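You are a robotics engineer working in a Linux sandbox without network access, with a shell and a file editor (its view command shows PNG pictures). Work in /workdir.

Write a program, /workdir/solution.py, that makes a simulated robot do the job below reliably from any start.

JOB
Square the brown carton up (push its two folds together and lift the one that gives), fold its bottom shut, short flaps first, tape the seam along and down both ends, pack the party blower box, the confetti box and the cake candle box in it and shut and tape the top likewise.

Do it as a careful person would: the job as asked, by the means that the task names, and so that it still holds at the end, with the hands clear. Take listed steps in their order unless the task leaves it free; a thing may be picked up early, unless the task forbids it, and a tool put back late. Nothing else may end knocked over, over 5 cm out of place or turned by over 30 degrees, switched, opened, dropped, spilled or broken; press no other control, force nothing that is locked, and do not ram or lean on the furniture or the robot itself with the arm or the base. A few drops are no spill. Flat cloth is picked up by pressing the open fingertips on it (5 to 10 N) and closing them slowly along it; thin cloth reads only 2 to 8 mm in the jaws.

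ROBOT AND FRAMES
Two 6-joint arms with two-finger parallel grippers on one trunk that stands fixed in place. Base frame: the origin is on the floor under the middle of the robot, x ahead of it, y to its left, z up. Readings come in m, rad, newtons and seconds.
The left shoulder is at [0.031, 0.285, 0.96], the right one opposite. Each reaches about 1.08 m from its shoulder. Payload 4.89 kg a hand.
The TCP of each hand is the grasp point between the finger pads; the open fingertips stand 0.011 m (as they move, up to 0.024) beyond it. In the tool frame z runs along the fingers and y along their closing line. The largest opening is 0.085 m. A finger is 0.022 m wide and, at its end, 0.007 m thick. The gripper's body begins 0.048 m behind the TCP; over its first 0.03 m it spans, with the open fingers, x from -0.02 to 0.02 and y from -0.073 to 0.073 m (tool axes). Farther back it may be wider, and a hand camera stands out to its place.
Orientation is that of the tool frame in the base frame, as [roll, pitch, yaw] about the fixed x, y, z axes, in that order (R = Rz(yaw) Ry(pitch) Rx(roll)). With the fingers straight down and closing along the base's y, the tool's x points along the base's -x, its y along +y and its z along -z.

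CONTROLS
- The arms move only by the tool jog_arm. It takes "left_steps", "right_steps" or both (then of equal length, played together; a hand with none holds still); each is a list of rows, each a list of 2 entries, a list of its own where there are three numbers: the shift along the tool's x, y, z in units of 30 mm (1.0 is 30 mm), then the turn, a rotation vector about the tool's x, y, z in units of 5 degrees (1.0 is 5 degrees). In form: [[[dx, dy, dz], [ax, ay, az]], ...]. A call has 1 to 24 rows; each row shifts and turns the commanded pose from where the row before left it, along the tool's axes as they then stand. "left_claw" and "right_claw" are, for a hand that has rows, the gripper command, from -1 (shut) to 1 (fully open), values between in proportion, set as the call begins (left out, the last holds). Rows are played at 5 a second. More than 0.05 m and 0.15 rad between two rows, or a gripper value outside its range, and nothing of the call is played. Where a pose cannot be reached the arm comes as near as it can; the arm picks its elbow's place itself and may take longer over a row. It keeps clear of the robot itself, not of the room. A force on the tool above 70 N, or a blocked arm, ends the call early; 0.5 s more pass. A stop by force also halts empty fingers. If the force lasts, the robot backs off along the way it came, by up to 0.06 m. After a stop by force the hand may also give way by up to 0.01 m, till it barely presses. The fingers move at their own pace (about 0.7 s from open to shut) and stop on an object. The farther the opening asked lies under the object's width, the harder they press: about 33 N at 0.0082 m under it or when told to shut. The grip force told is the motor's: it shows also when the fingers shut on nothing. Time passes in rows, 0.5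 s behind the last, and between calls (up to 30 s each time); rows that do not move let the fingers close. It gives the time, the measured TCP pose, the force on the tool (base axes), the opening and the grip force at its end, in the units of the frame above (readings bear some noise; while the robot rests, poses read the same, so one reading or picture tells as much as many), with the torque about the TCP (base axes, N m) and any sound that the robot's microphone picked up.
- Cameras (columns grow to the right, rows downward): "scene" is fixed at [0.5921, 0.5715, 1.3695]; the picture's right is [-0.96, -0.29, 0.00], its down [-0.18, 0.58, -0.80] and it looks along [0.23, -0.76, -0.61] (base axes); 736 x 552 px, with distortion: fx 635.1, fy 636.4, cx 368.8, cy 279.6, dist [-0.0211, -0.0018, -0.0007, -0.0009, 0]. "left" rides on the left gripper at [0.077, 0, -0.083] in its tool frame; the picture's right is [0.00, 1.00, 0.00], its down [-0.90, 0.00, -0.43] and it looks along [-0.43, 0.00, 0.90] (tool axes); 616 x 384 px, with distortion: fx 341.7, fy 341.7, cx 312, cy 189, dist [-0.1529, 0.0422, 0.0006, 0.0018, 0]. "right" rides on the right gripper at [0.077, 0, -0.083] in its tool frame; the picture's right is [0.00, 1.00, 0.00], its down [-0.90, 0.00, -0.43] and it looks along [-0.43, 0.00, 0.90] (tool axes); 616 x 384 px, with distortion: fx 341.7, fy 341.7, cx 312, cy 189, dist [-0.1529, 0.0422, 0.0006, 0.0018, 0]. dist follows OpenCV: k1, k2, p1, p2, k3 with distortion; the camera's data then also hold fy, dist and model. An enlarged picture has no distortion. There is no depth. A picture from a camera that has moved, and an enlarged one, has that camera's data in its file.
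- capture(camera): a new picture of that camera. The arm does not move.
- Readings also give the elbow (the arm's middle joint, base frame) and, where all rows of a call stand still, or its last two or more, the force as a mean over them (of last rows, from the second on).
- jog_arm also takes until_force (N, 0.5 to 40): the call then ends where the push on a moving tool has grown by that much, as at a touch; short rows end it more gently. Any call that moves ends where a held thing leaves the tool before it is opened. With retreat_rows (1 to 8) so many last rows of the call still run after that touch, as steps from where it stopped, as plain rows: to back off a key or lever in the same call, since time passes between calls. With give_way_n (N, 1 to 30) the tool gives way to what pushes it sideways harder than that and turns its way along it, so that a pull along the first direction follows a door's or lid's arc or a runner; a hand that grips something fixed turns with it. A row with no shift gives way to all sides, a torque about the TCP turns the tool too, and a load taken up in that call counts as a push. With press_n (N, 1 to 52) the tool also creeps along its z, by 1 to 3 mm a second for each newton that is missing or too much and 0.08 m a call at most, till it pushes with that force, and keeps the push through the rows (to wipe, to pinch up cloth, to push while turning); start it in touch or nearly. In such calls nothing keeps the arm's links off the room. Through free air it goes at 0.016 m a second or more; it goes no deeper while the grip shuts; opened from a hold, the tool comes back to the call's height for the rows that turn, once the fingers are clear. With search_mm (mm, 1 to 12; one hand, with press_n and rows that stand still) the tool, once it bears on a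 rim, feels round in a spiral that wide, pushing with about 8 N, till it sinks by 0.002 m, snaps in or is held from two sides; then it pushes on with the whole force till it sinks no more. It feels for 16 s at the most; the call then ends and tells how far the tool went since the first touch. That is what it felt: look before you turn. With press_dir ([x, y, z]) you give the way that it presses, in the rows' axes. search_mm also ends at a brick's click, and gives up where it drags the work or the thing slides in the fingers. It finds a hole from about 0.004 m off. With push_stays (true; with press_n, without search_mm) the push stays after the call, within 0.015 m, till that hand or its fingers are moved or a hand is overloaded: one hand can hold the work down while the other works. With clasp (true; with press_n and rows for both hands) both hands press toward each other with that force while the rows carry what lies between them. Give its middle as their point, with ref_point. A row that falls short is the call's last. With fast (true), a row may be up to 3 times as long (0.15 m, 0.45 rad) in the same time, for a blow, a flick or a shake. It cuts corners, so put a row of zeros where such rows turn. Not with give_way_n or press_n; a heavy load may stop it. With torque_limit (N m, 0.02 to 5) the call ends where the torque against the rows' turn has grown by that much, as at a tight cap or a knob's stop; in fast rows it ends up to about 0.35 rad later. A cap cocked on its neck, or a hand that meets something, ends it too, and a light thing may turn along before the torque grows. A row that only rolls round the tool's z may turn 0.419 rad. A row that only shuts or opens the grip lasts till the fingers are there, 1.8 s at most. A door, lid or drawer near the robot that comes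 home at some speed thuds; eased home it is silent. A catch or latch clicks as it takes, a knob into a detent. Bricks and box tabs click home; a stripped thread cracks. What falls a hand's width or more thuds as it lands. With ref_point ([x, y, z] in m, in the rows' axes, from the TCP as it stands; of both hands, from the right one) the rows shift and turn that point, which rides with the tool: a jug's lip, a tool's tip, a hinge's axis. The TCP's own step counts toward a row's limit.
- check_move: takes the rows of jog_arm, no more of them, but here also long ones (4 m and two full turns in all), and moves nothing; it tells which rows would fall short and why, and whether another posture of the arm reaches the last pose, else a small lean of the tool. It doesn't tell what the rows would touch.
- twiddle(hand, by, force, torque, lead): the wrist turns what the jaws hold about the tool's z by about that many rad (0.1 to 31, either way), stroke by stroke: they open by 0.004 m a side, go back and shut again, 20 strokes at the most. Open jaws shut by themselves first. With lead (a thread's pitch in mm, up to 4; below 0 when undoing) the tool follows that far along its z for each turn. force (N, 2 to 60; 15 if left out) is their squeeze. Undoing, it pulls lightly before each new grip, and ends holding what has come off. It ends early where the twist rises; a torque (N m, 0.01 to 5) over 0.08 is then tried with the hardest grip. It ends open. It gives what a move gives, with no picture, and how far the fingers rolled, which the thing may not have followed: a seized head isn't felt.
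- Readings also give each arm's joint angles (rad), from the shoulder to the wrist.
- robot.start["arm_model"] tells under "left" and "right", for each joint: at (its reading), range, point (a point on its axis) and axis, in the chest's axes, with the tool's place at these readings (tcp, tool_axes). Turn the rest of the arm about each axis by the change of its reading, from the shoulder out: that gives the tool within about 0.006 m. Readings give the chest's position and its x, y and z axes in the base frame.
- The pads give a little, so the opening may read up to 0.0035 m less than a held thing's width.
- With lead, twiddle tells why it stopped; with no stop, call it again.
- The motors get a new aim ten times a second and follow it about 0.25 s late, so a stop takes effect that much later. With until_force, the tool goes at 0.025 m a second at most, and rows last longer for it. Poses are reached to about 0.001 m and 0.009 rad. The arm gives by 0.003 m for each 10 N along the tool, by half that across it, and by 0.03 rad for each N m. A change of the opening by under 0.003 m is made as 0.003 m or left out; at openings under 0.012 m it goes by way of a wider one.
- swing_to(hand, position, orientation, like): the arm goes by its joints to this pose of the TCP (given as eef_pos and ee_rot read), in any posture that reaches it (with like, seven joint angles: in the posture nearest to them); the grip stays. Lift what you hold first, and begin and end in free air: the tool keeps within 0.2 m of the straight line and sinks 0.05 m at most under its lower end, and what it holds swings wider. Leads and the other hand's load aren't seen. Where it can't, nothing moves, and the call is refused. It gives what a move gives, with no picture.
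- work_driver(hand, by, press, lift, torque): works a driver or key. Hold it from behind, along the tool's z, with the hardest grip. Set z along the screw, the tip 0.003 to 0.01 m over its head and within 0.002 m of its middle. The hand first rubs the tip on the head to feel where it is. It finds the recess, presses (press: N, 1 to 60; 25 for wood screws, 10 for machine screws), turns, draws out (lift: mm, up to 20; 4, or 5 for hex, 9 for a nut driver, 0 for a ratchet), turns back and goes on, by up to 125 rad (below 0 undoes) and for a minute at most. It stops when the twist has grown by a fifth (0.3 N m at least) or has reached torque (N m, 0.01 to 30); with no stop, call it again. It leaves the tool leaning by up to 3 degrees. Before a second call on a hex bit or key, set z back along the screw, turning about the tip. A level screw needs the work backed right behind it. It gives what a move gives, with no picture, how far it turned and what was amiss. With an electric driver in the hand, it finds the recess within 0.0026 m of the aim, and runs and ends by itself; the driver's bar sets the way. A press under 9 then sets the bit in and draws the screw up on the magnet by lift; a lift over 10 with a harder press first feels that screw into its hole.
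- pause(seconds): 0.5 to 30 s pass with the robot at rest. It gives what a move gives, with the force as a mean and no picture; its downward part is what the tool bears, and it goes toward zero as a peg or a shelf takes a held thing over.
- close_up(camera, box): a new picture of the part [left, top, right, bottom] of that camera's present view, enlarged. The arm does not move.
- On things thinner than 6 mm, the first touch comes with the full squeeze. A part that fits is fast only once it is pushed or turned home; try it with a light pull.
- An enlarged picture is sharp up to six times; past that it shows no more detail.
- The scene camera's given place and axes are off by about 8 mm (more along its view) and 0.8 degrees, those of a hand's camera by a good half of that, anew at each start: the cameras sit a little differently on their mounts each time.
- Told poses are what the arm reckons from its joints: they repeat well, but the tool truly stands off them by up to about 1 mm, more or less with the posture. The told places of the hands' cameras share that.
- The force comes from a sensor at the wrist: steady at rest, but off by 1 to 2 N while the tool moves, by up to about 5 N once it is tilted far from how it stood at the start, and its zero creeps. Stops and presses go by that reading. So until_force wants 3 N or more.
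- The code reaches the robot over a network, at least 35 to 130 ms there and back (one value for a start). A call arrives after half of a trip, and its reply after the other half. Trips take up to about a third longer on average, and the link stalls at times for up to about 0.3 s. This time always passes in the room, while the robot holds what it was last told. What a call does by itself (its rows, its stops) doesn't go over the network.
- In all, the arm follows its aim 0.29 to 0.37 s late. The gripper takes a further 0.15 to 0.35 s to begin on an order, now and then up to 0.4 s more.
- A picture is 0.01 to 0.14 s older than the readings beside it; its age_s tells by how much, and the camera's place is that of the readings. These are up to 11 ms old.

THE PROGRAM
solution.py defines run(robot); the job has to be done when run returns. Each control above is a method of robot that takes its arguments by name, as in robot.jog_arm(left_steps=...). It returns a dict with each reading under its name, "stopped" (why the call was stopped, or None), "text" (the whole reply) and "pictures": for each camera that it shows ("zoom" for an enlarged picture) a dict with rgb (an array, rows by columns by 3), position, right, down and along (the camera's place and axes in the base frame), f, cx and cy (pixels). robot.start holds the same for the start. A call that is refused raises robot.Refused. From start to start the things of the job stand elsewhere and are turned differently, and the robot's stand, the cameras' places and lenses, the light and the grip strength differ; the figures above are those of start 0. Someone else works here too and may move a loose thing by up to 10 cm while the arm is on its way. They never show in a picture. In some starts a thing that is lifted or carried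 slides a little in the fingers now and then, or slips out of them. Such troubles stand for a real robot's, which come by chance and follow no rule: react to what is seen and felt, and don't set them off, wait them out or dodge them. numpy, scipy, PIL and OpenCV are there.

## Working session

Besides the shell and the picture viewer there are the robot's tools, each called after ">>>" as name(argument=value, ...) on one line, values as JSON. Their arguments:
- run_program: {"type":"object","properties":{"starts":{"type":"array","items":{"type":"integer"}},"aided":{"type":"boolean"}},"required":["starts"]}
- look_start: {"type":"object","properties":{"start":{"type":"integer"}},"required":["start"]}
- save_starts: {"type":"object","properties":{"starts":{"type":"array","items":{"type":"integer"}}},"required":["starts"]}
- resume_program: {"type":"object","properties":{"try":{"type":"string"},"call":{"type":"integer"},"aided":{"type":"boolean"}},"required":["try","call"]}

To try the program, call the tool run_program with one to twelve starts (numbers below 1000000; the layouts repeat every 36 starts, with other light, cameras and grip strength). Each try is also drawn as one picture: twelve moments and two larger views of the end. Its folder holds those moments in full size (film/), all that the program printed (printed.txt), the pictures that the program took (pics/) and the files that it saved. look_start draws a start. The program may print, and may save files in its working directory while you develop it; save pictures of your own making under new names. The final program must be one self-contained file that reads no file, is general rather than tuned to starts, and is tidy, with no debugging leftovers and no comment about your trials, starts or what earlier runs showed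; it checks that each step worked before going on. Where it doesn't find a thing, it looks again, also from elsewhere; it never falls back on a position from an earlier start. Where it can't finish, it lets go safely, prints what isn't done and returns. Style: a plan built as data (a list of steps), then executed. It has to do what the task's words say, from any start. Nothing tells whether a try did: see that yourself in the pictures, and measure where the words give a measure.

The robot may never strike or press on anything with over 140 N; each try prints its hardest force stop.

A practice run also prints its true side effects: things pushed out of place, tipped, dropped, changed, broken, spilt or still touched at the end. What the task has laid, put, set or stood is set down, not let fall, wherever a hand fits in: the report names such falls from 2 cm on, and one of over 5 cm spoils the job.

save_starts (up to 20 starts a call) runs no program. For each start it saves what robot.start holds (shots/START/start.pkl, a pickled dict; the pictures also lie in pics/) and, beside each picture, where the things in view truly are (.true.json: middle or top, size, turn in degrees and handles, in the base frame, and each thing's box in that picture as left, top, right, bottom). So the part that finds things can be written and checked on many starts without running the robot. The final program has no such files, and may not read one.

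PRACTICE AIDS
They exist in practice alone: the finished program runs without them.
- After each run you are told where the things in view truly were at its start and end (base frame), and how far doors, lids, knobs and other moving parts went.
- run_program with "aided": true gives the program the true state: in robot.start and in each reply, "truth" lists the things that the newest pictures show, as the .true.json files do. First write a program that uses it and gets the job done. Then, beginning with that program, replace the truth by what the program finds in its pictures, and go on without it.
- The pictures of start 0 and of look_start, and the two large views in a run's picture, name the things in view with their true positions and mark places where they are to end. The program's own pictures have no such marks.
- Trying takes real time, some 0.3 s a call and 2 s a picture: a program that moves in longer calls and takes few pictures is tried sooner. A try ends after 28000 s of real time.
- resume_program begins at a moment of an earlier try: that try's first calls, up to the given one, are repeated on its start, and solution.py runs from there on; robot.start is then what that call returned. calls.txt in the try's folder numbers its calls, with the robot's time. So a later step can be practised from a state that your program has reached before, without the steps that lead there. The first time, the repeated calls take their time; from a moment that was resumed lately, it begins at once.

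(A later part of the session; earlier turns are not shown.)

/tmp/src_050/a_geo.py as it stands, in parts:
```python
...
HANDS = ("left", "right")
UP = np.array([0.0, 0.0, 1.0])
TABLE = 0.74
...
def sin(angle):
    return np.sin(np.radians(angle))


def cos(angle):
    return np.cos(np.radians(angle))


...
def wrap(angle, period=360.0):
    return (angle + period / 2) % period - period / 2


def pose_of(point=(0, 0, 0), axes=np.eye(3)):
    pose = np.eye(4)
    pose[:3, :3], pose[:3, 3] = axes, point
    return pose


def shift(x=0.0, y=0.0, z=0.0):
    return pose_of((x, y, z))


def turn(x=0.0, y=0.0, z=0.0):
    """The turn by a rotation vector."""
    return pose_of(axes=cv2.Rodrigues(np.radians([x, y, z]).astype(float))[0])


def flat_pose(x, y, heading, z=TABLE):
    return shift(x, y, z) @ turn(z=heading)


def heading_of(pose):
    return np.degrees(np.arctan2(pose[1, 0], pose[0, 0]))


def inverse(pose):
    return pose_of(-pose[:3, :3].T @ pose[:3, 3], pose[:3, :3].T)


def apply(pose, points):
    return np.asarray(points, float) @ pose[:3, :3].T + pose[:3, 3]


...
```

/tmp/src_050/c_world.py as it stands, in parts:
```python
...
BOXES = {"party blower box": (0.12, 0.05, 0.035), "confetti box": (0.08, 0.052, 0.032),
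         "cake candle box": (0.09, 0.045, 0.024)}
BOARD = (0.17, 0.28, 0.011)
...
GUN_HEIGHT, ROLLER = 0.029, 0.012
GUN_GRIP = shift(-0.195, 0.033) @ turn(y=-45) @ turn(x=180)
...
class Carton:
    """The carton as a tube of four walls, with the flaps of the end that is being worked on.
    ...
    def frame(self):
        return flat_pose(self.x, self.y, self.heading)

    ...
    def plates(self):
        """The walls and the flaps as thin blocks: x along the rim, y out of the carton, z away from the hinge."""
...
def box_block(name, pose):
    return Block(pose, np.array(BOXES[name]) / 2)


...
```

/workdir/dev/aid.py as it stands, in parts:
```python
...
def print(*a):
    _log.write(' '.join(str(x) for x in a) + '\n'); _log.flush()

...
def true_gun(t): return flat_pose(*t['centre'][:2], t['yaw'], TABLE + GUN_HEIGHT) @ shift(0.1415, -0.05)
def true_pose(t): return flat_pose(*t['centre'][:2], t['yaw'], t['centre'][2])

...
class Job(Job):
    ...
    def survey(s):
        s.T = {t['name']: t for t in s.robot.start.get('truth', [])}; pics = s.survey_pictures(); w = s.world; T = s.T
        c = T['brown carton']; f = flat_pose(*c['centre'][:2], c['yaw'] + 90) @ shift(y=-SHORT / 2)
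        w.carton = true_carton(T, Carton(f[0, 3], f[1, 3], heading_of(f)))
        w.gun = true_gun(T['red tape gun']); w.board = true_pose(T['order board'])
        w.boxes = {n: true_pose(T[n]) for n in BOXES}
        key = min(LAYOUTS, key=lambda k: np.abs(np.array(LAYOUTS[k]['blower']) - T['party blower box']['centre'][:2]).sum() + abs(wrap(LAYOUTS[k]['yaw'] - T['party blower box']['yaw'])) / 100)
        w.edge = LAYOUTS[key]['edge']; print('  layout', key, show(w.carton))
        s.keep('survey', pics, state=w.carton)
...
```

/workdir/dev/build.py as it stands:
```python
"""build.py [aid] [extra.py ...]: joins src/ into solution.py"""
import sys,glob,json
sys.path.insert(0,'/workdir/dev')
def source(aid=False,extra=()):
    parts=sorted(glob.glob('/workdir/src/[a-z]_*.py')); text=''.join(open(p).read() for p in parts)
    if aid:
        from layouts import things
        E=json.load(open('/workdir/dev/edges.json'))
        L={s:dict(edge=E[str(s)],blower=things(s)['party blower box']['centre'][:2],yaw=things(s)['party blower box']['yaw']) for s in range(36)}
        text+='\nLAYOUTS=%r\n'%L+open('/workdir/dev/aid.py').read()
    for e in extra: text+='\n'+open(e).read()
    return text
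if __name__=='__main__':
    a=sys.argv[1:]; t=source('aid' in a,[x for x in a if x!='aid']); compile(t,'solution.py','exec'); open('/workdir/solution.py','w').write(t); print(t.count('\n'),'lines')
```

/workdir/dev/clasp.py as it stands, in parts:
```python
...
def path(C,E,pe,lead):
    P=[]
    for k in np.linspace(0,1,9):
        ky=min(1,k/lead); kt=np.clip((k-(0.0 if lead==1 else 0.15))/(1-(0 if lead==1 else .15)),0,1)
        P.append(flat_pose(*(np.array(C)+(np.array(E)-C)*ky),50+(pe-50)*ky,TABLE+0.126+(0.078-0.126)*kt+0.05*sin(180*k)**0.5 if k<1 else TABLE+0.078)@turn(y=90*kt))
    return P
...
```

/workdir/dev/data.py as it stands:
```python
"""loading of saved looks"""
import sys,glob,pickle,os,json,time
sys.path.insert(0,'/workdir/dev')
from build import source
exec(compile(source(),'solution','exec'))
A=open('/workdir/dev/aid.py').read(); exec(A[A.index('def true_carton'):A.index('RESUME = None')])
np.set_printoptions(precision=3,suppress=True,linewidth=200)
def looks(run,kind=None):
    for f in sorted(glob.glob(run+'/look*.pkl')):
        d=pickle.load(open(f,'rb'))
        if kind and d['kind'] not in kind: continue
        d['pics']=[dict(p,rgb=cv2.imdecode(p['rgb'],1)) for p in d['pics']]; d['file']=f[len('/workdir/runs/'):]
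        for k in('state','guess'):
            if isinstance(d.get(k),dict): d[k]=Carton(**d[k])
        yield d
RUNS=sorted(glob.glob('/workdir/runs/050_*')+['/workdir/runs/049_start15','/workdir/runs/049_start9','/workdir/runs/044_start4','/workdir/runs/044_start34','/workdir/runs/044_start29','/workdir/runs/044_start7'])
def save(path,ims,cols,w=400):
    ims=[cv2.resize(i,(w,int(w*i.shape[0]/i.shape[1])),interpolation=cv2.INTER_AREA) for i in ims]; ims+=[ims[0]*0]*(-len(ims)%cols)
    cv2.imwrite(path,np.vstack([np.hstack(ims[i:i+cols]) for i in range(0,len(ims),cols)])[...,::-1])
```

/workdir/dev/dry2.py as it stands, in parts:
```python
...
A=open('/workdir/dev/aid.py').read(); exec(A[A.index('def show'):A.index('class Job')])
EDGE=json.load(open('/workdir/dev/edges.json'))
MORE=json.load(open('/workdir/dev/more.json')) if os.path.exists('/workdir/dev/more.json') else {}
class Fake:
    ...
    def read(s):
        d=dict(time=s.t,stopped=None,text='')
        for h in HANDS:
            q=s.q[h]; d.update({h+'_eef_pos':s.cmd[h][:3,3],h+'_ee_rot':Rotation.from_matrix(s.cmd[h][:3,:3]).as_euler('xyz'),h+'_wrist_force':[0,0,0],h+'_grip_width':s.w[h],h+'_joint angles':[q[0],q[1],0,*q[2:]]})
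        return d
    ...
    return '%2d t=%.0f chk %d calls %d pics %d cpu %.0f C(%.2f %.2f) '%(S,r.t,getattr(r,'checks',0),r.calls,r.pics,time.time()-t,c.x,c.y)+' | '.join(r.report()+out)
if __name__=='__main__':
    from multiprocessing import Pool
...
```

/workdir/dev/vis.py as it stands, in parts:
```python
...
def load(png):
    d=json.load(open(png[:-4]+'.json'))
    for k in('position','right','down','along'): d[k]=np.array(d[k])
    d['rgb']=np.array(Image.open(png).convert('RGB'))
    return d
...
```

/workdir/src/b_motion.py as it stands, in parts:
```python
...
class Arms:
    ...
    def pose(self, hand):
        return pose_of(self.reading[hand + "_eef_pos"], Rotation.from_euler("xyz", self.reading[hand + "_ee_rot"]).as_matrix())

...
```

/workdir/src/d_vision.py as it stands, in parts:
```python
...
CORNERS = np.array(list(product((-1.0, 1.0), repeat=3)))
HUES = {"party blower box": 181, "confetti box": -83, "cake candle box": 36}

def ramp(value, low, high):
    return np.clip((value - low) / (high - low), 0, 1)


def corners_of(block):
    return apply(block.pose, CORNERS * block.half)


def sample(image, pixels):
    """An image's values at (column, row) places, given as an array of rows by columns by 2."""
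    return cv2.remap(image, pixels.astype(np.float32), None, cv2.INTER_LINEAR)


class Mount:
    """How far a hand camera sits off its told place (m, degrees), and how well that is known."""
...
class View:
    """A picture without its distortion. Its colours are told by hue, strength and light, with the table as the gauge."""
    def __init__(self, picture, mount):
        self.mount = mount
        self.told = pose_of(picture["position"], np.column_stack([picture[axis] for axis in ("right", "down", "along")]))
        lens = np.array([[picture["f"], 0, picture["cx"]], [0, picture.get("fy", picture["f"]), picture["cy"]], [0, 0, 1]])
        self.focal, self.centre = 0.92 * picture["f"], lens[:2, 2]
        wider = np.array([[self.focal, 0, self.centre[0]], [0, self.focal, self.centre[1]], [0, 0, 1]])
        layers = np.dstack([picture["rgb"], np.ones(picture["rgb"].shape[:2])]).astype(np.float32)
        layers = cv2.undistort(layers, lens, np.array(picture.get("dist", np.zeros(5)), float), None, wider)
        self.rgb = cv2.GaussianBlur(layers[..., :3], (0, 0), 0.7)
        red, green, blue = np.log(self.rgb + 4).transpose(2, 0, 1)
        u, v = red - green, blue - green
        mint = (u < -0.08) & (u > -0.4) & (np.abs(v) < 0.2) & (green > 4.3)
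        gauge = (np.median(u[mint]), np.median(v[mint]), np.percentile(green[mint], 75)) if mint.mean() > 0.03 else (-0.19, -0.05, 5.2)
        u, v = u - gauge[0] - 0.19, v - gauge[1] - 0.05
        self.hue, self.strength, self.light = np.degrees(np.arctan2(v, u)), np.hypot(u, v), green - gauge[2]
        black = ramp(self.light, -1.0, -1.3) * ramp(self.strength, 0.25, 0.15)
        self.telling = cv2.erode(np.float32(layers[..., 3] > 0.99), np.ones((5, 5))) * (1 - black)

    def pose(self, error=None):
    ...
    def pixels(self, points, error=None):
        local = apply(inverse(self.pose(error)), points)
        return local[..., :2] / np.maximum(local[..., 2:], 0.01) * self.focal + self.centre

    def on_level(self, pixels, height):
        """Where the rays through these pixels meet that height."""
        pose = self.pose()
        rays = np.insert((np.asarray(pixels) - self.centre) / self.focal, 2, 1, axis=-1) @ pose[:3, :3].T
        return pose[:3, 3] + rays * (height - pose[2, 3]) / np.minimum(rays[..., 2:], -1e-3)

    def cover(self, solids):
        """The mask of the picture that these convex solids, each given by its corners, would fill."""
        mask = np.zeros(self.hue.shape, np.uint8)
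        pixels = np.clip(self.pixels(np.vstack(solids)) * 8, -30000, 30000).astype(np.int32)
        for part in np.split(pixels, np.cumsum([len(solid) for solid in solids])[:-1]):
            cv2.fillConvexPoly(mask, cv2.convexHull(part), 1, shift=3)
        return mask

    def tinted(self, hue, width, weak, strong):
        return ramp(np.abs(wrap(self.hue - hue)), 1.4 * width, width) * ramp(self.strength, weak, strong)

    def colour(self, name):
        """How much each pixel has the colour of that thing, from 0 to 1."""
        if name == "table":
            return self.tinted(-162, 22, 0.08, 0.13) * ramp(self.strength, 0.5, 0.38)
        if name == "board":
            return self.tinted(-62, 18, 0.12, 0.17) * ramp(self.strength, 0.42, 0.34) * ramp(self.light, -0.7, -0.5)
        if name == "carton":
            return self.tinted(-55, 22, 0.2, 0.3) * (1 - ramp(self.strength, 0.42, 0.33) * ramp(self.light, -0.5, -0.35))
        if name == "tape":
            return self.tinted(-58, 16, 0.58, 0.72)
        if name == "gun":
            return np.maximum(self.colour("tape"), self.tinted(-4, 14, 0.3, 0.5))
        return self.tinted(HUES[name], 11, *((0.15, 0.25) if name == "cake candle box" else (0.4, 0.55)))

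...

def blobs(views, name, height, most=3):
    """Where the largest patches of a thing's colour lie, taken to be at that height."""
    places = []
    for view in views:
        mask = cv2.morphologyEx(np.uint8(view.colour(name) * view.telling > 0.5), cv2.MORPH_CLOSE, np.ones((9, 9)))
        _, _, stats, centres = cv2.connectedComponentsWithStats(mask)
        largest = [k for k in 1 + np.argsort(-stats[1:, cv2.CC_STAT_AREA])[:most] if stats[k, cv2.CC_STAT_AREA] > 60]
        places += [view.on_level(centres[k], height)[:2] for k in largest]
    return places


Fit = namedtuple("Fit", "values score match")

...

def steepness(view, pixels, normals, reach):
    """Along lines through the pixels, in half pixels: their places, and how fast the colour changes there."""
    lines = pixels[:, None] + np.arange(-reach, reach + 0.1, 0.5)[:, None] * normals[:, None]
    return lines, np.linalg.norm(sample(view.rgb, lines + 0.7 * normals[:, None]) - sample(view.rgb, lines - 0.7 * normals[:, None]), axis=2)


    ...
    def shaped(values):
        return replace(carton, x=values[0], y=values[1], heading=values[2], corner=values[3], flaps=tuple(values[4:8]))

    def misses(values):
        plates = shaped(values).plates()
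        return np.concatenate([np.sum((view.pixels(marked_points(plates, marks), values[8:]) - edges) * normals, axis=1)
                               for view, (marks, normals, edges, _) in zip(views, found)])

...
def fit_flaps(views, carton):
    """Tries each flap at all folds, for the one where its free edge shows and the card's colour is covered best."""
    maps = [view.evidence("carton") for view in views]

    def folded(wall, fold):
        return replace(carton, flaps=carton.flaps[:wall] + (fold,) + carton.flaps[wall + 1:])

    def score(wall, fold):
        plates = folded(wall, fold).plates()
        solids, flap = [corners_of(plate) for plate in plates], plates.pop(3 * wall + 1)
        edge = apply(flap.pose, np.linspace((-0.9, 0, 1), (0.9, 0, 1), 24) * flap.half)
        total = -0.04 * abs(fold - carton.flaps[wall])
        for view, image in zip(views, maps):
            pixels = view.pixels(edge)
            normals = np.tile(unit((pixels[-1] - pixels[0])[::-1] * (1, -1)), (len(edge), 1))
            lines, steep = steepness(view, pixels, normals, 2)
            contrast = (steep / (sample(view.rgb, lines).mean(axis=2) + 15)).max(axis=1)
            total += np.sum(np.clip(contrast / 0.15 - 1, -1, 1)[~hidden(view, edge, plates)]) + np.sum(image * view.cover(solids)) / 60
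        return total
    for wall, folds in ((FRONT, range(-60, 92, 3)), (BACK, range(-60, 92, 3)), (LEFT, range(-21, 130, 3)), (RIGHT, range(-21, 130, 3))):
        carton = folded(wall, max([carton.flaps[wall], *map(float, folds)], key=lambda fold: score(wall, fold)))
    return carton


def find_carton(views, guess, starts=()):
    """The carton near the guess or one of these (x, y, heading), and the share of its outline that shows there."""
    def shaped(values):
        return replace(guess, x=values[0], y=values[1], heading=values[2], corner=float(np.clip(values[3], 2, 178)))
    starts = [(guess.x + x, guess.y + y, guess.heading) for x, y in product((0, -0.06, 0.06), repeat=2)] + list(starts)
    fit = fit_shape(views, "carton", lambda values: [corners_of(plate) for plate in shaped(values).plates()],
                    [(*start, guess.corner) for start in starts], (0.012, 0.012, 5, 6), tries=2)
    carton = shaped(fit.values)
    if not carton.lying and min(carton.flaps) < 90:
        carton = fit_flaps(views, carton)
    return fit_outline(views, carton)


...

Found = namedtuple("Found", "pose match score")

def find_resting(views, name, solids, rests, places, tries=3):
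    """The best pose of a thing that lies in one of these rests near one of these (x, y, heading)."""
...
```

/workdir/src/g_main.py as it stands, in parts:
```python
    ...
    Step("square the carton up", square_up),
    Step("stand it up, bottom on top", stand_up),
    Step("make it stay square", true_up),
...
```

View /workdir/v/a.png

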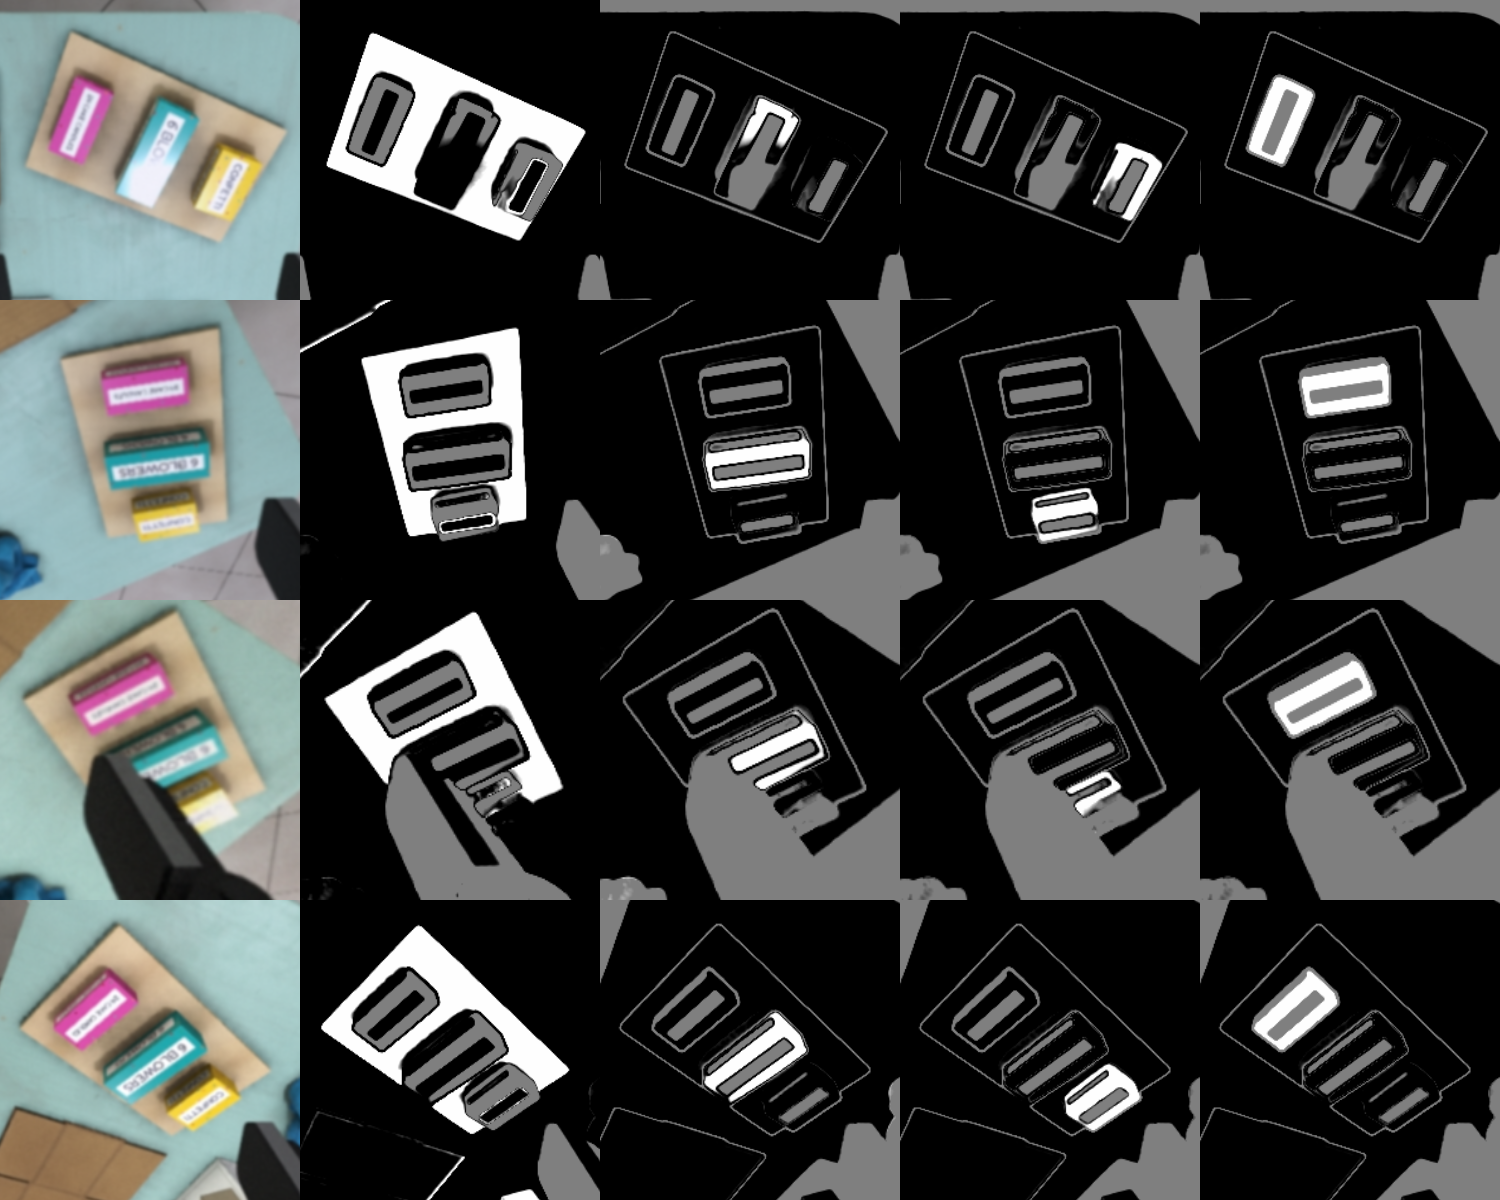

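```bash
cd /workdir; export OMP_NUM_THREADS=1 OPENBLAS_NUM_THREADS=1; python3 - <<'E'
p='src/d_vision.py'; s=open(p).read()
a=s.index('        if name == "gun":\n            return np.maximum'); b=s.index('def blobs(')
s=s[:a]+'''        if name == "hub":
            return self.tinted(-4, 14, 0.15, 0.3)
        if name == "gun":
            return np.maximum(self.colour("tape"), self.tinted(-4, 14, 0.3, 0.5))
        return self.tinted(HUES[name], 11, *((0.15, 0.25) if name == "cake candle box" else (0.4, 0.55)))

    def evidence(self, name):
        """Maps that are 1 where a pixel speaks for that thing, -1 against it and 0 where it tells nothing; a box's second is for its label."""
        own, glare = self.colour(name), ramp(self.light, 0.05, 0.15)
        if name in BOXES:
            rivals = [self.colour(other) for other in ("board", "carton", *BOXES) if other != name] + [self.colour("table") * (1 - glare)]
            return [np.float32((own - (1 - own) * np.maximum.reduce(rivals)) * self.telling), np.float32(-1.5 * own)]
        if name == "hub":
            return [np.float32((own - (1 - own) * (1 - glare * ramp(self.strength, 0.25, 0.15))) * self.valid)]
        against = np.maximum(self.colour("table"), 0.15) if name == "board" else 1.0
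        return [np.float32((own - (1 - own) * against) * self.telling)]


'''+s[b:]
s=s.replace('''        self.telling = cv2.erode(np.float32(layers[..., 3] > 0.99), np.ones((5, 5))) * (1 - black)
''','''        self.valid = cv2.erode(np.float32(layers[..., 3] > 0.99), np.ones((5, 5)))
        self.telling = self.valid * (1 - black)
''')
a=s.index('Fit = namedtuple'); b=s.index('def steepness')
s=s[:a]+'''Fit = namedtuple("Fit", "thing score match")


def drum(x, y, radius, low, high):
    return np.array([(x + radius * cos(angle), y + radius * sin(angle), z) for angle in range(0, 360, 12) for z in (low, high)])


GUN_HANDLE = CORNERS * (0.07, 0.011, 0.018) + (-0.225, 0.033, 0)
SOLIDS = {"gun": [GUN_HANDLE, drum(-0.1035, 0.059, 0.0535, -0.024, 0.024)],
          "hub": [np.maximum(GUN_HANDLE, (-0.2, 0, -1)), drum(-0.1035, 0.059, 0.0365, 0.024, 0.025)],
          "board": [CORNERS * BOARD / 2]}


def solids_of(name, thing):
    """For each map of a thing's evidence, the convex solids that should cover it."""
    if name == "carton":
        return [[corners_of(plate) for plate in thing.plates()]]
    if name in BOXES:
        body, label = corners_of(box_block(name, thing)), apply(thing, CORNERS * BOXES[name] * (0.38, 0.16, 0.16))
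        return [[body], [label * (1, 1, 0) + UP * body[:, 2].max()]]
    return [[apply(thing, solid) for solid in SOLIDS[name]]]


def fit_shape(views, name, placed, starts, steps, tries=3):
    """Climbs from the best starts to the values for which the thing, as placed(values) has it, covers the most evidence."""
    maps = [view.evidence(name) for view in views]

    def tally(values, images):
        shape = solids_of(name, placed(values))
        masks = [(image, view.cover(solids)) for view, layers in zip(views, images) for image, solids in zip(layers, shape)]
        return sum(cv2.mean(image, mask)[0] * cv2.countNonZero(mask) for image, mask in masks)

    def climb(values):
        best, scale = tally(values, maps), 1.0
        while scale > 0.04:
            before = best
            for step in np.vstack([np.diag(steps), -np.diag(steps)]) * scale:
                while (score := tally(values + step, maps)) > best:
                    values, best = values + step, score
            scale *= 0.5 if best == before else 1.0
        return Fit(placed(values), best, best / max(300.0, tally(values, [np.abs(layers) for layers in maps])))
    starts = sorted(np.array(starts, float), key=lambda values: -tally(values, maps))
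    return max((climb(values) for values in starts[:tries]), key=lambda fit: fit.score, default=Fit(None, 0.0, 0.0))


'''+s[b:]
s=s.replace('maps = [view.evidence("carton") for view in views]','maps = [view.evidence("carton")[0] for view in views]')
s=s.replace('''    fit = fit_shape(views, "carton", lambda values: [corners_of(plate) for plate in shaped(values).plates()],
                    [(*start, guess.corner) for start in starts], (0.012, 0.012, 5, 6), tries=2)
    carton = shaped(fit.values)
''','''    carton = fit_shape(views, "carton", shaped, [(*start, guess.corner) for start in starts], (0.012, 0.012, 5, 6), tries=2).thing
''')
a=s.index('Found = namedtuple')
s=s[:a]+'''def find_resting(views, name, rests, places):
    """The best fit of a thing that lies in one of these rests near one of these (x, y, heading)."""
    fits = [fit_shape(views, name, lambda values: flat_pose(*values) @ rest, places, (0.008, 0.008, 6)) for rest in rests]
    return max(fits, key=lambda fit: fit.score)


def all_ways(places, period=180):
    return [(x, y, heading) for x, y in places for heading in range(0, period, 20)]


def box_rests(name, floor):
    """A box flat and on its side, at that height over the table."""
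    return [shift(z=floor + BOXES[name][2] / 2), shift(z=floor + BOXES[name][1] / 2) @ turn(x=90)]


GUN_RESTS = [shift(z=height) @ turn(y=nod) @ turn(x=roll) @ shift(0.13, -0.05)
             for height, nod, roll in ((GUN_HEIGHT, 0, 0), (GUN_HEIGHT, 0, 180), (0.054, -19.5, -90), (0.05, 6.5, 90))]


def find_in_hand(view, name, tool, expected):
    """The fit of a held thing that may have slid or swivelled between the pads, in the tool frame."""
    fit = fit_shape([view], name, lambda values: tool @ shift(values[0], 0, values[1]) @ turn(y=values[2]) @ expected,
                    [(x, z, nod) for x, z, nod in product((0, -0.01, 0.01), (0, -0.01, 0.01), (0, -8, 8))], (0.003, 0.003, 2))
    return fit._replace(thing=inverse(tool) @ fit.thing)
'''
open(p,'w').write(s)
E
cat > /tmp/v2.py <<'E'
import sys; sys.path.insert(0,'/workdir/dev')
from data import *
from multiprocessing import Pool
EDGE=json.load(open('/workdir/dev/edges.json'))
def perr(a,b,per=180):
    d=inverse(b)@a; return np.r_[1000*d[:3,3],wrap(heading_of(d),per),np.degrees(np.arccos(np.clip(d[2,2],-1,1)))]
def tool(d,h): a=d['arms']; return pose_of(a[h+'_eef_pos'],Rotation.from_euler('xyz',a[h+'_ee_rot']).as_matrix())
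def one(r):
    M={h:Mount() for h in HANDS}; out=[]; S=int(r.split('start')[1]); gun=None
    for d in looks(r):
        V=[View(p,M[p['camera']]) for p in d['pics']]; R=[v for v in V if v.mount is M['right']]; T=d['truth']; t0=time.time()
        def rep(k,f,t,per=180): out.append((k,d['file'][4:-4],perr(f.thing,t,per),f.match,time.time()-t0,f.score)); return f.thing
        if d['kind']=='survey':
            find_carton(R,Carton(0.8,-0.22,0),[(x,y,h) for x,y in blobs(R,'carton',0.75) for h in (-30,0,30)]); B=[]
            for n in BOXES: t0=time.time(); B.append(rep('S '+n,find_resting(V,n,box_rests(n,0.011)[:1],all_ways(blobs(V,n,0.77))),true_pose(T[n])))
            t0=time.time(); rep('board',find_resting(V,'board',[shift(z=0.0055)],all_ways([np.mean(B,0)[:2,3]])),true_pose(T['order board']))
            gun=true_gun(T['red tape gun']); t0=time.time(); rep('S gun',find_resting(R,'gun',GUN_RESTS,all_ways(blobs(R,'gun',0.77),360)),gun,360)
        if d['kind']=='carton' and d['step'].startswith(('lay','squ','stand it up','make')): find_carton(R,d['guess'])
        if d['kind']=='gun' and 'guess' in d: g=d['guess']@shift(-0.125,0.055); rep('gun',find_resting(V,'gun',GUN_RESTS[:1],[(*g[:2,3],heading_of(g)+2)]),true_gun(T['red tape gun']) if 'red tape gun' in T else d['guess'],360)
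        if d['kind']=='box':
            n=d['name']; t=true_pose(T[n]); rep('box '+d['pics'][0]['camera'],find_resting(V,n,box_rests(n,t[2,3]-TABLE-BOXES[n][2]/2),[(t[0,3]+.004,t[1,3]+.004,heading_of(t)+3)]),t)
        if d['kind']=='load' and d['name']=='gun':
            f=find_in_hand(V[0],'hub',tool(d,'right'),inverse(GUN_GRIP)); e=GUN_GRIP@f.thing
            out.append(('held gun',d['file'][4:-4],np.r_[1000*e[:3,3],Rotation.from_matrix(e[:3,:3]).as_rotvec(degrees=True)[1],0],f.match,time.time()-t0,f.score))
        if d['kind']=='load' and d['name'] in BOXES and d['name'] in T:
            n=d['name']; P=tool(d,d['hand']); t=inverse(P)@true_pose(T[n]); f=find_in_hand(V[0],n,P,shift(0.003,0,0.003)@t); e=inverse(t)@f.thing
            out.append(('held box '+d['hand'],d['file'][4:-4],np.r_[1000*e[:3,3],Rotation.from_matrix(e[:3,:3]).as_rotvec(degrees=True)[1],0],f.match,time.time()-t0,f.score))
    return out
if __name__=='__main__':
    R=[r for r in RUNS if any(a in r for a in sys.argv[2:])] if sys.argv[2:] else RUNS; O=sum(Pool(2).map(one,R),[])
    np.set_printoptions(precision=1)
    for k in sorted({o[0] for o in O}):
        K=[o for o in O if o[0]==k]; E=np.array([o[2] for o in K]); m=[o[3] for o in K]
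        print(k,len(K),'mean',E.mean(0),'sd',E.std(0),'max',np.abs(E).max(0),'match %.2f..%.2f'%(min(m),max(m)),'t %.1f'%max(o[4] for o in K),'score>%.0f'%min(o[5] for o in K))
        for o in K:
            if sys.argv[1] in k or np.abs(o[2][:3]).max()>(10 if k[0]=='S' else 7) or np.abs(o[2][3:]).max()>4 or o[3]<0.3: print('     ',o[1],o[2],'%.2f'%o[3])
E
time python3 /tmp/v2.py bad
```

```text
S cake candle box 14 mean [-44.5  42.7   0.   -2.1   0. ] sd [157.9 154.9   0.    8.    0. ] max [613.8 601.    0.   30.8   0. ] match 0.40..0.92 t 0.8 score>3724
      start229/look01 [-613.8  601.     0.   -30.8    0. ] 0.57
S confetti box 14 mean [-1.1  0.4  0.   1.4  0. ] sd [3.1 2.8 0.  2.8 0. ] max [7.1 6.1 0.  8.8 0. ] match 0.10..0.70 t 0.7 score>422
      start34/look01 [-0.9 -3.   0.   5.5  0. ] 0.19
      start106/look01 [-5.3  2.8  0.   2.1  0. ] 0.10
      start151/look01 [4.6 6.1 0.  8.8 0. ] 0.28
S gun 14 mean [-1.9 -2.6  0.  -1.   0. ] sd [3.6 3.2 0.  0.8 0. ] max [9. 8. 0. 2. 0.] match 0.29..0.81 t 1.3 score>6904
      start229/look01 [0.8 1.7 0.  0.8 0. ] 0.29
S party blower box 14 mean [-0.5 -0.   0.5 -0.3  0. ] sd [2.8 2.9 0.  1.  0. ] max [6.  5.2 0.5 2.5 0. ] match 0.28..0.55 t 0.7 score>2616
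      start4/look01 [-6.   4.2  0.5  0.2  0. ] 0.28
board 14 mean [-36.8   6.3   0.5  -5.    0. ] sd [129.5  22.9   0.   18.2   0. ] max [503.7  88.6   0.5  70.6   0. ] match 0.41..0.64 t 0.4 score>8002
      start229/look01 [-503.7   88.6    0.5  -70.6    0. ] 0.41
box left 11 mean [ 0.2 -1.1  0.  -0.2  0. ] sd [3.4 2.7 0.  0.5 0. ] max [5.6 5.4 0.  1.1 0. ] match 0.41..1.00 t 0.1 score>2283
box right 17 mean [ 1.8  0.1  0.  -0.1  0. ] sd [1.9 1.3 0.  0.3 0. ] max [4.5 2.2 0.  0.8 0. ] match 0.54..1.00 t 0.1 score>3598
gun 12 mean [ 1.3  0.1  0.  -0.1  0. ] sd [1.5 2.1 0.  0.5 0. ] max [3.5 3.6 0.  1.  0. ] match 0.56..0.77 t 0.0 score>4742
held box left 6 mean [ 1.4 -0.  -2.4  0.   0. ] sd [2.7 0.  3.8 0.1 0. ] max [3.8 0.  7.9 0.1 0. ] match 0.63..0.93 t 0.1 score>19015
      start184/look25 [ 3.8 -0.  -7.9  0.1  0. ] 0.93
held box right 13 mean [ 0.4 -0.  -4.3  0.9  0. ] sd [1.6 0.  2.3 3.1 0. ] max [3.2 0.  7.7 5.7 0. ] match 0.77..0.96 t 0.1 score>16373
      start106/look22 [-2.9 -0.  -7.4 -4.2  0. ] 0.85
      start151/look20 [-0.9 -0.  -7.4  5.7  0. ] 0.81
      start184/look22 [ 0.7 -0.  -7.7  5.4  0. ] 0.84
      start71/look20 [-0.3  0.  -6.4 -5.2  0. ] 0.83
held gun 31 mean [-6.5 -0.  -2.5  3.1  0. ] sd [3.9 0.  8.4 3.1 0. ] max [12.1  0.  18.9  9.   0. ] match 0.65..0.85 t 0.1 score>20094
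      start106/look11 [-3.9  0.  11.5 -1.   0. ] 0.71
      start106/look12 [ -0.4  -0.  -10.6   4.8   0. ] 0.75
      start106/look13 [ -7.1   0.  -14.5   7.9   0. ] 0.76
      start106/look36 [-5.2  0.  13.3  0.1  0. ] 0.68
      start151/look11 [ -9.7  -0.  -12.7   7.4   0. ] 0.72
      start151/look12 [ -9.4  -0.  -18.8   8.9   0. ] 0.69
      start151/look13 [-11.4   0.    0.4   1.5   0. ] 0.70
      start151/look32 [-10.3  -0.  -12.5   7.5   0. ] 0.74
      start151/look33 [ -9.7  -0.  -14.6   7.9   0. ] 0.70
      start151/look34 [-10.1  -0.  -10.9   7.    0. ] 0.71
      start184/look36 [-7.3  0.  -0.6  2.1  0. ] 0.75
      start71/look11 [-12.1  -0.   -2.6   3.    0. ] 0.70
      start71/look12 [ -9.7  -0.  -18.9   9.    0. ] 0.66
      start71/look13 [-11.2   0.    0.1   2.1   0. ] 0.72
      start71/look32 [-11.4   0.   -5.4   4.8   0. ] 0.65
      start71/look33 [ -3.9   0.  -12.9   5.9   0. ] 0.69
      start71/look34 [-11.6  -0.   -3.8   4.4   0. ] 0.67
      start95/look13 [-10.   -0.    0.5   2.1   0. ] 0.69
real	0m56.485s
user	1m37.990s
sys	0m0.736s
```

```bash
cd /workdir; export OMP_NUM_THREADS=1 OPENBLAS_NUM_THREADS=1; cat > /tmp/s5.py <<'E'
import sys; sys.path.insert(0,'/workdir/dev')
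from data import *
def tool(d,h): a=d['arms']; return pose_of(a[h+'_eef_pos'],Rotation.from_euler('xyz',a[h+'_ee_rot']).as_matrix())
ims=[]
for S in ('71','106'):
    r=[r for r in RUNS if r.endswith('start'+S)][-1]; m=Mount(); n=0
    for d in looks(r):
        V=[View(p,m) for p in d['pics'] if p['camera']=='right']
        if d['kind']=='survey': find_carton(V,Carton(0.8,-0.22,0),[(x,y,h) for x,y in blobs(V,'carton',0.75) for h in (-30,0,30)])
        if d['kind']=='carton': find_carton(V,d['guess'])
        if d['kind']=='load' and d['name']=='gun':
            v=V[0]; g=tool(d,'right')@inverse(GUN_GRIP); im=np.clip(v.rgb*1.3,0,255).astype('u1').copy()
            for s in (GUN_HANDLE,drum(-0.1035,0.059,0.0375,0.024,0.024),drum(-0.1035,0.059,0.0535,-0.024,0.024)): cv2.polylines(im,[cv2.convexHull((v.pixels(apply(g,np.maximum(s,(-0.21,-1,-1))))*8).astype('i4'))],True,(255,255,0),1,cv2.LINE_AA,3)
            ims.append(im); n+=1
            if n==2: ims.append(np.dstack([127+127*v.evidence('hub')[0]]*3).astype('u1')); break
save('/workdir/v/a.png',ims,3,560)
for S in ('229','106','65','95','34'):
    r=[r for r in RUNS if r.endswith('start'+S)][-1]; d=next(looks(r,('survey',)))
    for k in (0,3):
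        v=View(d['pics'][k],Mount()); m=(v.colour('cake candle box')>0.5)|(v.tinted(25,12,0.2,0.3)>0.5); yy,xx=np.nonzero(m); P=v.on_level(np.c_[xx,yy],0.77)
        for nm,sel in(('box',np.linalg.norm(P[:,:2]-d['truth']['cake candle box']['centre'][:2],axis=1)<0.06),('cloth',(P[:,1]<-0.3)&(P[:,0]>0.9))):
            if sel.sum()>200: print(S,k,nm,'hue',np.percentile(v.hue[m][sel],(10,50,90)).round(),'str',np.percentile(v.strength[m][sel],(10,50,90)).round(2))
E
python3 /tmp/s5.py
```

```text
229 0 box hue [22. 34. 36.] str [0.43 0.99 1.23]
229 3 cloth hue [25. 27. 29.] str [0.47 0.67 0.78]
106 0 box hue [25. 34. 36.] str [0.42 0.91 1.14]
106 3 cloth hue [24. 28. 29.] str [0.43 0.6  0.73]
65 0 box hue [22. 34. 36.] str [0.37 0.8  1.14]
65 3 cloth hue [23. 27. 29.] str [0.47 0.65 0.77]
95 0 box hue [22. 34. 37.] str [0.31 0.59 0.87]
95 3 cloth hue [27. 28. 29.] str [0.43 0.61 0.75]
34 0 box hue [26. 35. 36.] str [0.47 1.01 1.21]
34 3 cloth hue [25. 27. 29.] str [0.45 0.66 0.78]
```

View /workdir/v/a.png

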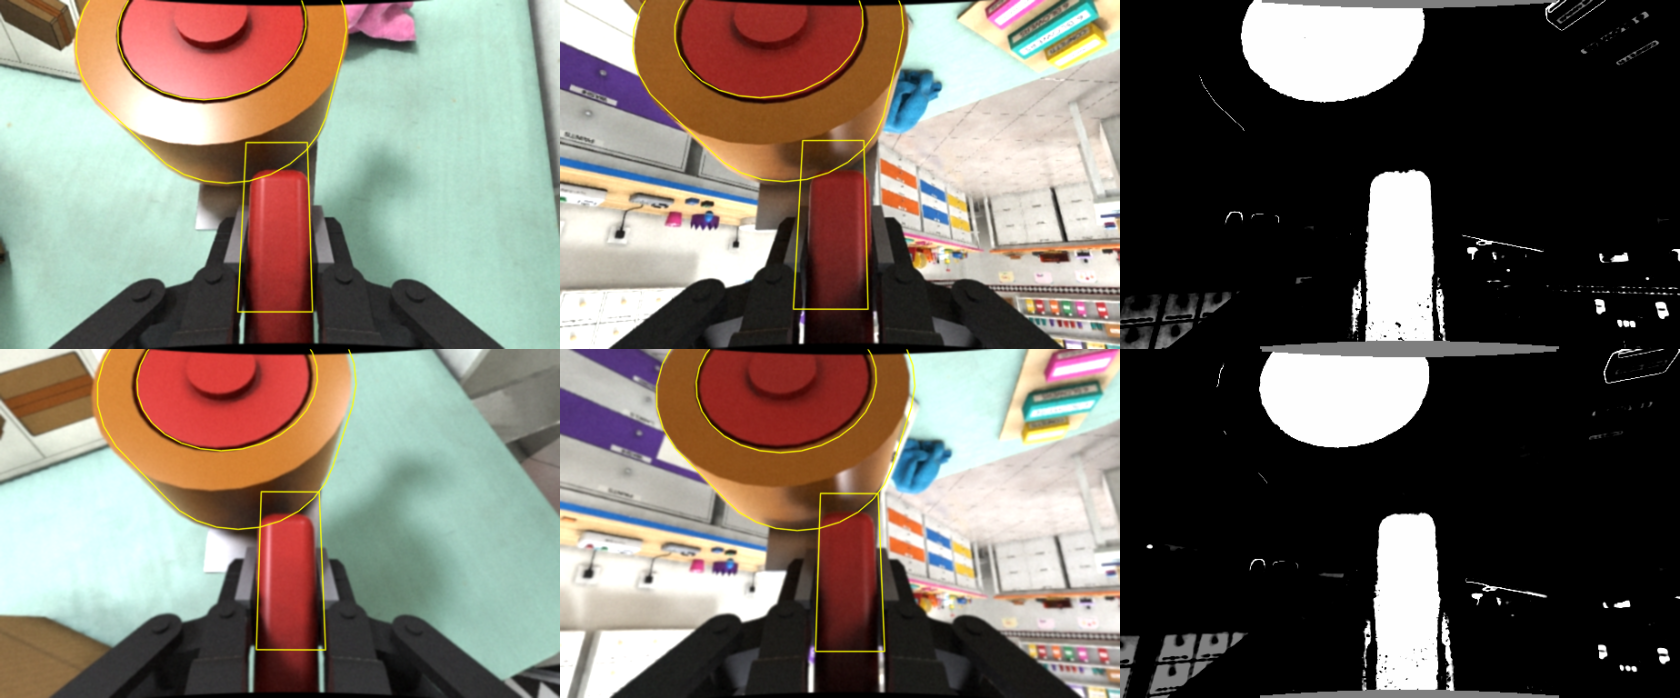

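```bash
cd /workdir; export OMP_NUM_THREADS=1 OPENBLAS_NUM_THREADS=1; python3 - <<'E'
p='src/d_vision.py'; s=open(p).read()
a=s.index('        if name == "hub":\n            return self.tinted'); b=s.index('def blobs(')
s=s[:a]+'''        if name == "gun":
            return np.maximum(self.colour("tape"), self.tinted(-4, 14, 0.3, 0.5))
        return self.tinted(*TINTS[name])

    def evidence(self, name):
        """Maps that are 1 where a pixel speaks for that thing, -1 against it and 0 where it tells nothing; a box's second is for its label."""
        own = self.colour(name)
        if name in BOXES:
            table = self.colour("table") * ramp(self.light, 0.15, 0.05)
            against = np.maximum.reduce([self.colour(other) for other in ("board", "carton", *BOXES) if other != name] + [table])
        else:
            against = np.maximum(self.colour("table"), 0.15) if name == "board" else 1.0
        body = np.float32((own - (1 - own) * against) * self.telling)
        return [body, -body - np.float32(0.5 * own)] if name in BOXES else [body]


'''+s[b:]
s=s.replace('''HUES = {"party blower box": 181, "confetti box": -83, "cake candle box": 36}''','''TINTS = {"party blower box": (181, 11, 0.4, 0.55), "confetti box": (-83, 11, 0.4, 0.55), "cake candle box": (36, 5, 0.15, 0.25),
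         "tape": (-58, 16, 0.58, 0.72)}''')
s=s.replace('''        if name == "tape":
            return self.tinted(-58, 16, 0.58, 0.72)
''','')
s=s.replace('''        self.valid = cv2.erode(np.float32(layers[..., 3] > 0.99), np.ones((5, 5)))
        self.telling = self.valid * (1 - black)
''','''        self.telling = cv2.erode(np.float32(layers[..., 3] > 0.99), np.ones((5, 5))) * (1 - black)
''')
a=s.index('def drum('); b=s.index('def solids_of')
s=s[:a]+'''HUB = np.array([-0.1035, 0.059, 0.024])
SOLIDS = {"gun": [CORNERS * (0.066, 0.011, 0.018) + (-0.229, 0.033, 0),
                  np.array([HUB + (0.0535 * cos(angle), 0.0535 * sin(angle), z) for angle in range(0, 360, 12) for z in (0, -0.048)])],
          "board": [CORNERS * BOARD / 2]}


'''+s[b:]
s=s.replace('(0.38, 0.16, 0.16)','(0.42, 0.23, 0.23)')
s+='''

def gun_marks(view, gun):
    """Pixels on the dark ring round the held gun's hub, and on the front of its handle."""
    spokes = view.pixels(apply(gun, [HUB + np.outer(np.linspace(0.024, 0.052, 200), (cos(angle), sin(angle), 0)) for angle in range(90, 271, 10)]))
    light = cv2.GaussianBlur(sample(view.rgb.sum(axis=2), spokes), (41, 1), 5)
    lines = view.pixels(apply(gun, [np.linspace((-0.185, y, 0.018), (-0.145, y, 0.018), 200) for y in (0.03, 0.033, 0.036)]))
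    red = sample(np.float32(view.tinted(-4, 14, 0.3, 0.5)), lines)
    return (spokes[np.arange(len(spokes)), light.argmin(axis=1)], lines[np.arange(len(lines)), np.cumsum(red - 0.5, axis=1).argmax(axis=1)])


def gun_gauge(view, gun, marks):
    """What these marks measure on a gun in that pose: the ring's radii and where the handle ends."""
    ring, front = (view.on_level(pixels, height, gun) for pixels, height in zip(marks, (HUB[2], 0.018)))
    return np.concatenate([np.linalg.norm(ring - HUB, axis=1), front[:, 0]])


def slid_gun(view, tool, in_hand, gauge, slack=(0.006, 0.006, 5)):
    """The gun in the tool frame after a slide between the pads, for which it measures that gauge, and how far it misses."""
    def slid(values):
        return shift(values[0], 0, values[1]) @ turn(y=values[2]) @ in_hand

    def residuals(values):
        return np.concatenate([(gun_gauge(view, tool @ slid(values), marks) - gauge) / 0.0004, values / slack])
    values = np.zeros(3)
    for _ in range(3):
        marks = gun_marks(view, tool @ slid(values))
        values = least_squares(residuals, values, x_scale=slack, loss="soft_l1").x
    return slid(values), 0.0004 * np.median(np.abs(residuals(values)))
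'''
s=s.replace('''    def on_level(self, pixels, height):
        """Where the rays through these pixels meet that height."""
        pose = self.pose()
''','''    def on_level(self, pixels, height, frame=np.eye(4)):
        """Where the rays through these pixels meet that height of a frame."""
        pose = inverse(frame) @ self.pose()
''')
open(p,'w').write(s)
p='/tmp/v2.py'; s=open(p).read()
s=s.replace("""            f=find_in_hand(V[0],'hub',tool(d,'right'),inverse(GUN_GRIP)); e=GUN_GRIP@f.thing
""","""            P=tool(d,'right'); g=P@inverse(GUN_GRIP)
            if ref is None:
                ref=gun_gauge(V[0],g,gun_marks(V[0],g)); out.append(('ref gun',d['file'][4:-4],1000*np.r_[ref[0],ref[9],ref[18],ref[:19].mean(),ref[20]]-[38,38,38,38,-163],1,0,0)); continue
            i,miss=slid_gun(V[0],P,inverse(GUN_GRIP),ref); e=GUN_GRIP@i; f=Fit(0,0,miss*1000)
""").replace("        if d['kind']=='gun' and","        if d['kind']=='gun': ref=None\n        if d['kind']=='gun' and").replace("or o[3]<0.3:","or (o[3]<0.25 and 'held gun'!=k):")
open(p,'w').write(s)
E
time python3 /tmp/v2.py "d gun"
```

```text
S cake candle box 14 mean [-0.4 -0.1  0.  -0.1  0. ] sd [2.9 2.1 0.  0.9 0. ] max [6.1 4.4 0.  1.8 0. ] match 0.19..0.58 t 0.7 score>1487
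      start151/look01 [6.1 4.4 0.  0.  0. ] 0.19
S confetti box 14 mean [-1.1  0.1  0.   1.3  0. ] sd [3.1 2.9 0.  2.8 0. ] max [7.  5.2 0.  9.5 0. ] match 0.13..0.61 t 0.6 score>639
      start34/look01 [-1.8 -3.4  0.   5.5  0. ] 0.17
      start106/look01 [-5.2  2.4  0.   1.1  0. ] 0.13
      start151/look01 [5.1 5.2 0.  9.5 0. ] 0.20
S gun 14 mean [-1.5 -2.1  0.  -0.8  0. ] sd [3.2 3.9 0.  0.9 0. ] max [7.4 9.3 0.  2.4 0. ] match 0.31..0.81 t 1.1 score>6977
S party blower box 14 mean [-0.5  0.3  0.5 -0.2  0. ] sd [2.4 3.3 0.  0.6 0. ] max [4.6 6.4 0.5 1.1 0. ] match 0.22..0.45 t 0.7 score>2351
      start4/look01 [-4.6  6.4  0.5 -0.1  0. ] 0.22
      start151/look01 [4.2 6.4 0.5 0.  0. ] 0.24
board 14 mean [-0.8 -0.   0.5  0.1  0. ] sd [2.7 2.1 0.  0.5 0. ] max [5.7 3.6 0.5 1.6 0. ] match 0.55..0.64 t 0.3 score>22366
box left 11 mean [ 0.1 -0.9  0.  -0.3  0. ] sd [3.5 2.9 0.  0.7 0. ] max [6.1 4.9 0.  1.5 0. ] match 0.34..0.80 t 0.1 score>2101
box right 17 mean [ 1.9  0.2  0.  -0.3  0. ] sd [2.  1.3 0.  0.6 0. ] max [5.  2.2 0.  1.1 0. ] match 0.44..0.77 t 0.1 score>3423
gun 12 mean [ 1.1  0.2  0.  -0.   0. ] sd [1.4 2.2 0.  0.6 0. ] max [2.9 3.6 0.  1.  0. ] match 0.56..0.78 t 0.0 score>4734
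held box left 6 mean [ 1.2 -0.  -7.  -0.1  0. ] sd [3.  0.  5.4 0.1 0. ] max [ 4.5  0.  17.2  0.4  0. ] match 0.57..0.77 t 0.1 score>16210
      start106/look20 [ -4.5  -0.  -17.2  -0.1   0. ] 0.64
      start184/look20 [ 2.8 -0.  -7.9  0.   0. ] 0.75
      start184/look25 [ 3.8 -0.  -8.1 -0.4  0. ] 0.77
held box right 13 mean [ 0.1  0.  -6.7  0.6  0. ] sd [1.5 0.  3.2 1.4 0. ] max [ 3.7  0.  11.1  5.1  0. ] match 0.63..0.77 t 0.1 score>13863
      start106/look22 [ -3.7  -0.  -10.    0.    0. ] 0.71
      start106/look30 [ 0.7 -0.  -7.   0.   0. ] 0.73
      start151/look20 [  0.3   0.  -10.9   0.2   0. ] 0.70
      start184/look22 [  0.7  -0.  -11.1  -0.    0. ] 0.72
      start71/look20 [ -1.5   0.  -10.1  -0.    0. ] 0.73
      start71/look23 [ 0.7  0.  -2.7  5.1  0. ] 0.63
      start71/look26 [ 1.   0.  -8.9 -0.   0. ] 0.76
held gun 20 mean [-0.4 -0.   0.7 -0.2  0. ] sd [1.3 0.  3.3 1.2 0. ] max [4.  0.  6.8 2.5 0. ] match 0.01..0.50 t 0.0 score>0
      start106/look12 [ 2.2 -0.  -4.3  1.   0. ] 0.28
      start106/look13 [-0.7  0.  -3.8  0.8  0. ] 0.14
      start106/look37 [ 0.1  0.  -1.2  0.4  0. ] 0.14
      start106/look38 [-0.4  0.  -0.1 -0.2  0. ] 0.13
      start132/look12 [-0.5  0.  -0.3 -0.   0. ] 0.14
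      start132/look13 [ 0.3  0.   0.2 -0.4  0. ] 0.01
      start151/look12 [-0.5  0.  -2.   0.6  0. ] 0.14
      start151/look13 [-0.1  0.   5.8 -2.1  0. ] 0.14
      start151/look33 [-0.   0.  -1.9  0.4  0. ] 0.23
      start151/look34 [ 2.1  0.   2.4 -1.6  0. ] 0.41
      start184/look12 [-4.   0.  -2.7  2.5  0. ] 0.50
      start184/look13 [-1.7  0.   1.6  0.2  0. ] 0.18
      start184/look37 [-2.6  0.   0.7  0.5  0. ] 0.25
      start184/look38 [-0.4  0.   4.  -1.1  0. ] 0.14
      start71/look12 [ 0.2  0.  -2.5  0.1  0. ] 0.31
      start71/look13 [ 0.3  0.   5.9 -1.7  0. ] 0.11
      start71/look33 [-0.1  0.  -1.3 -0.1  0. ] 0.16
      start71/look34 [ 0.5  0.   4.8 -2.   0. ] 0.12
      start95/look12 [-0.6  0.   1.   0.2  0. ] 0.15
      start95/look13 [-1.2  0.   6.8 -1.9  0. ] 0.12
ref gun 11 mean [-0.2 -1.2 -2.  -1.7  1. ] sd [1.2 5.1 1.3 0.8 1.7] max [ 2.2 14.   3.9  2.8  3.5] match 1.00..1.00 t 0.0 score>0
      start184/look11 [ 0.4 14.  -3.3 -0.7  3.5] 1.00
real	0m53.968s
user	1m32.474s
sys	0m0.629s
```

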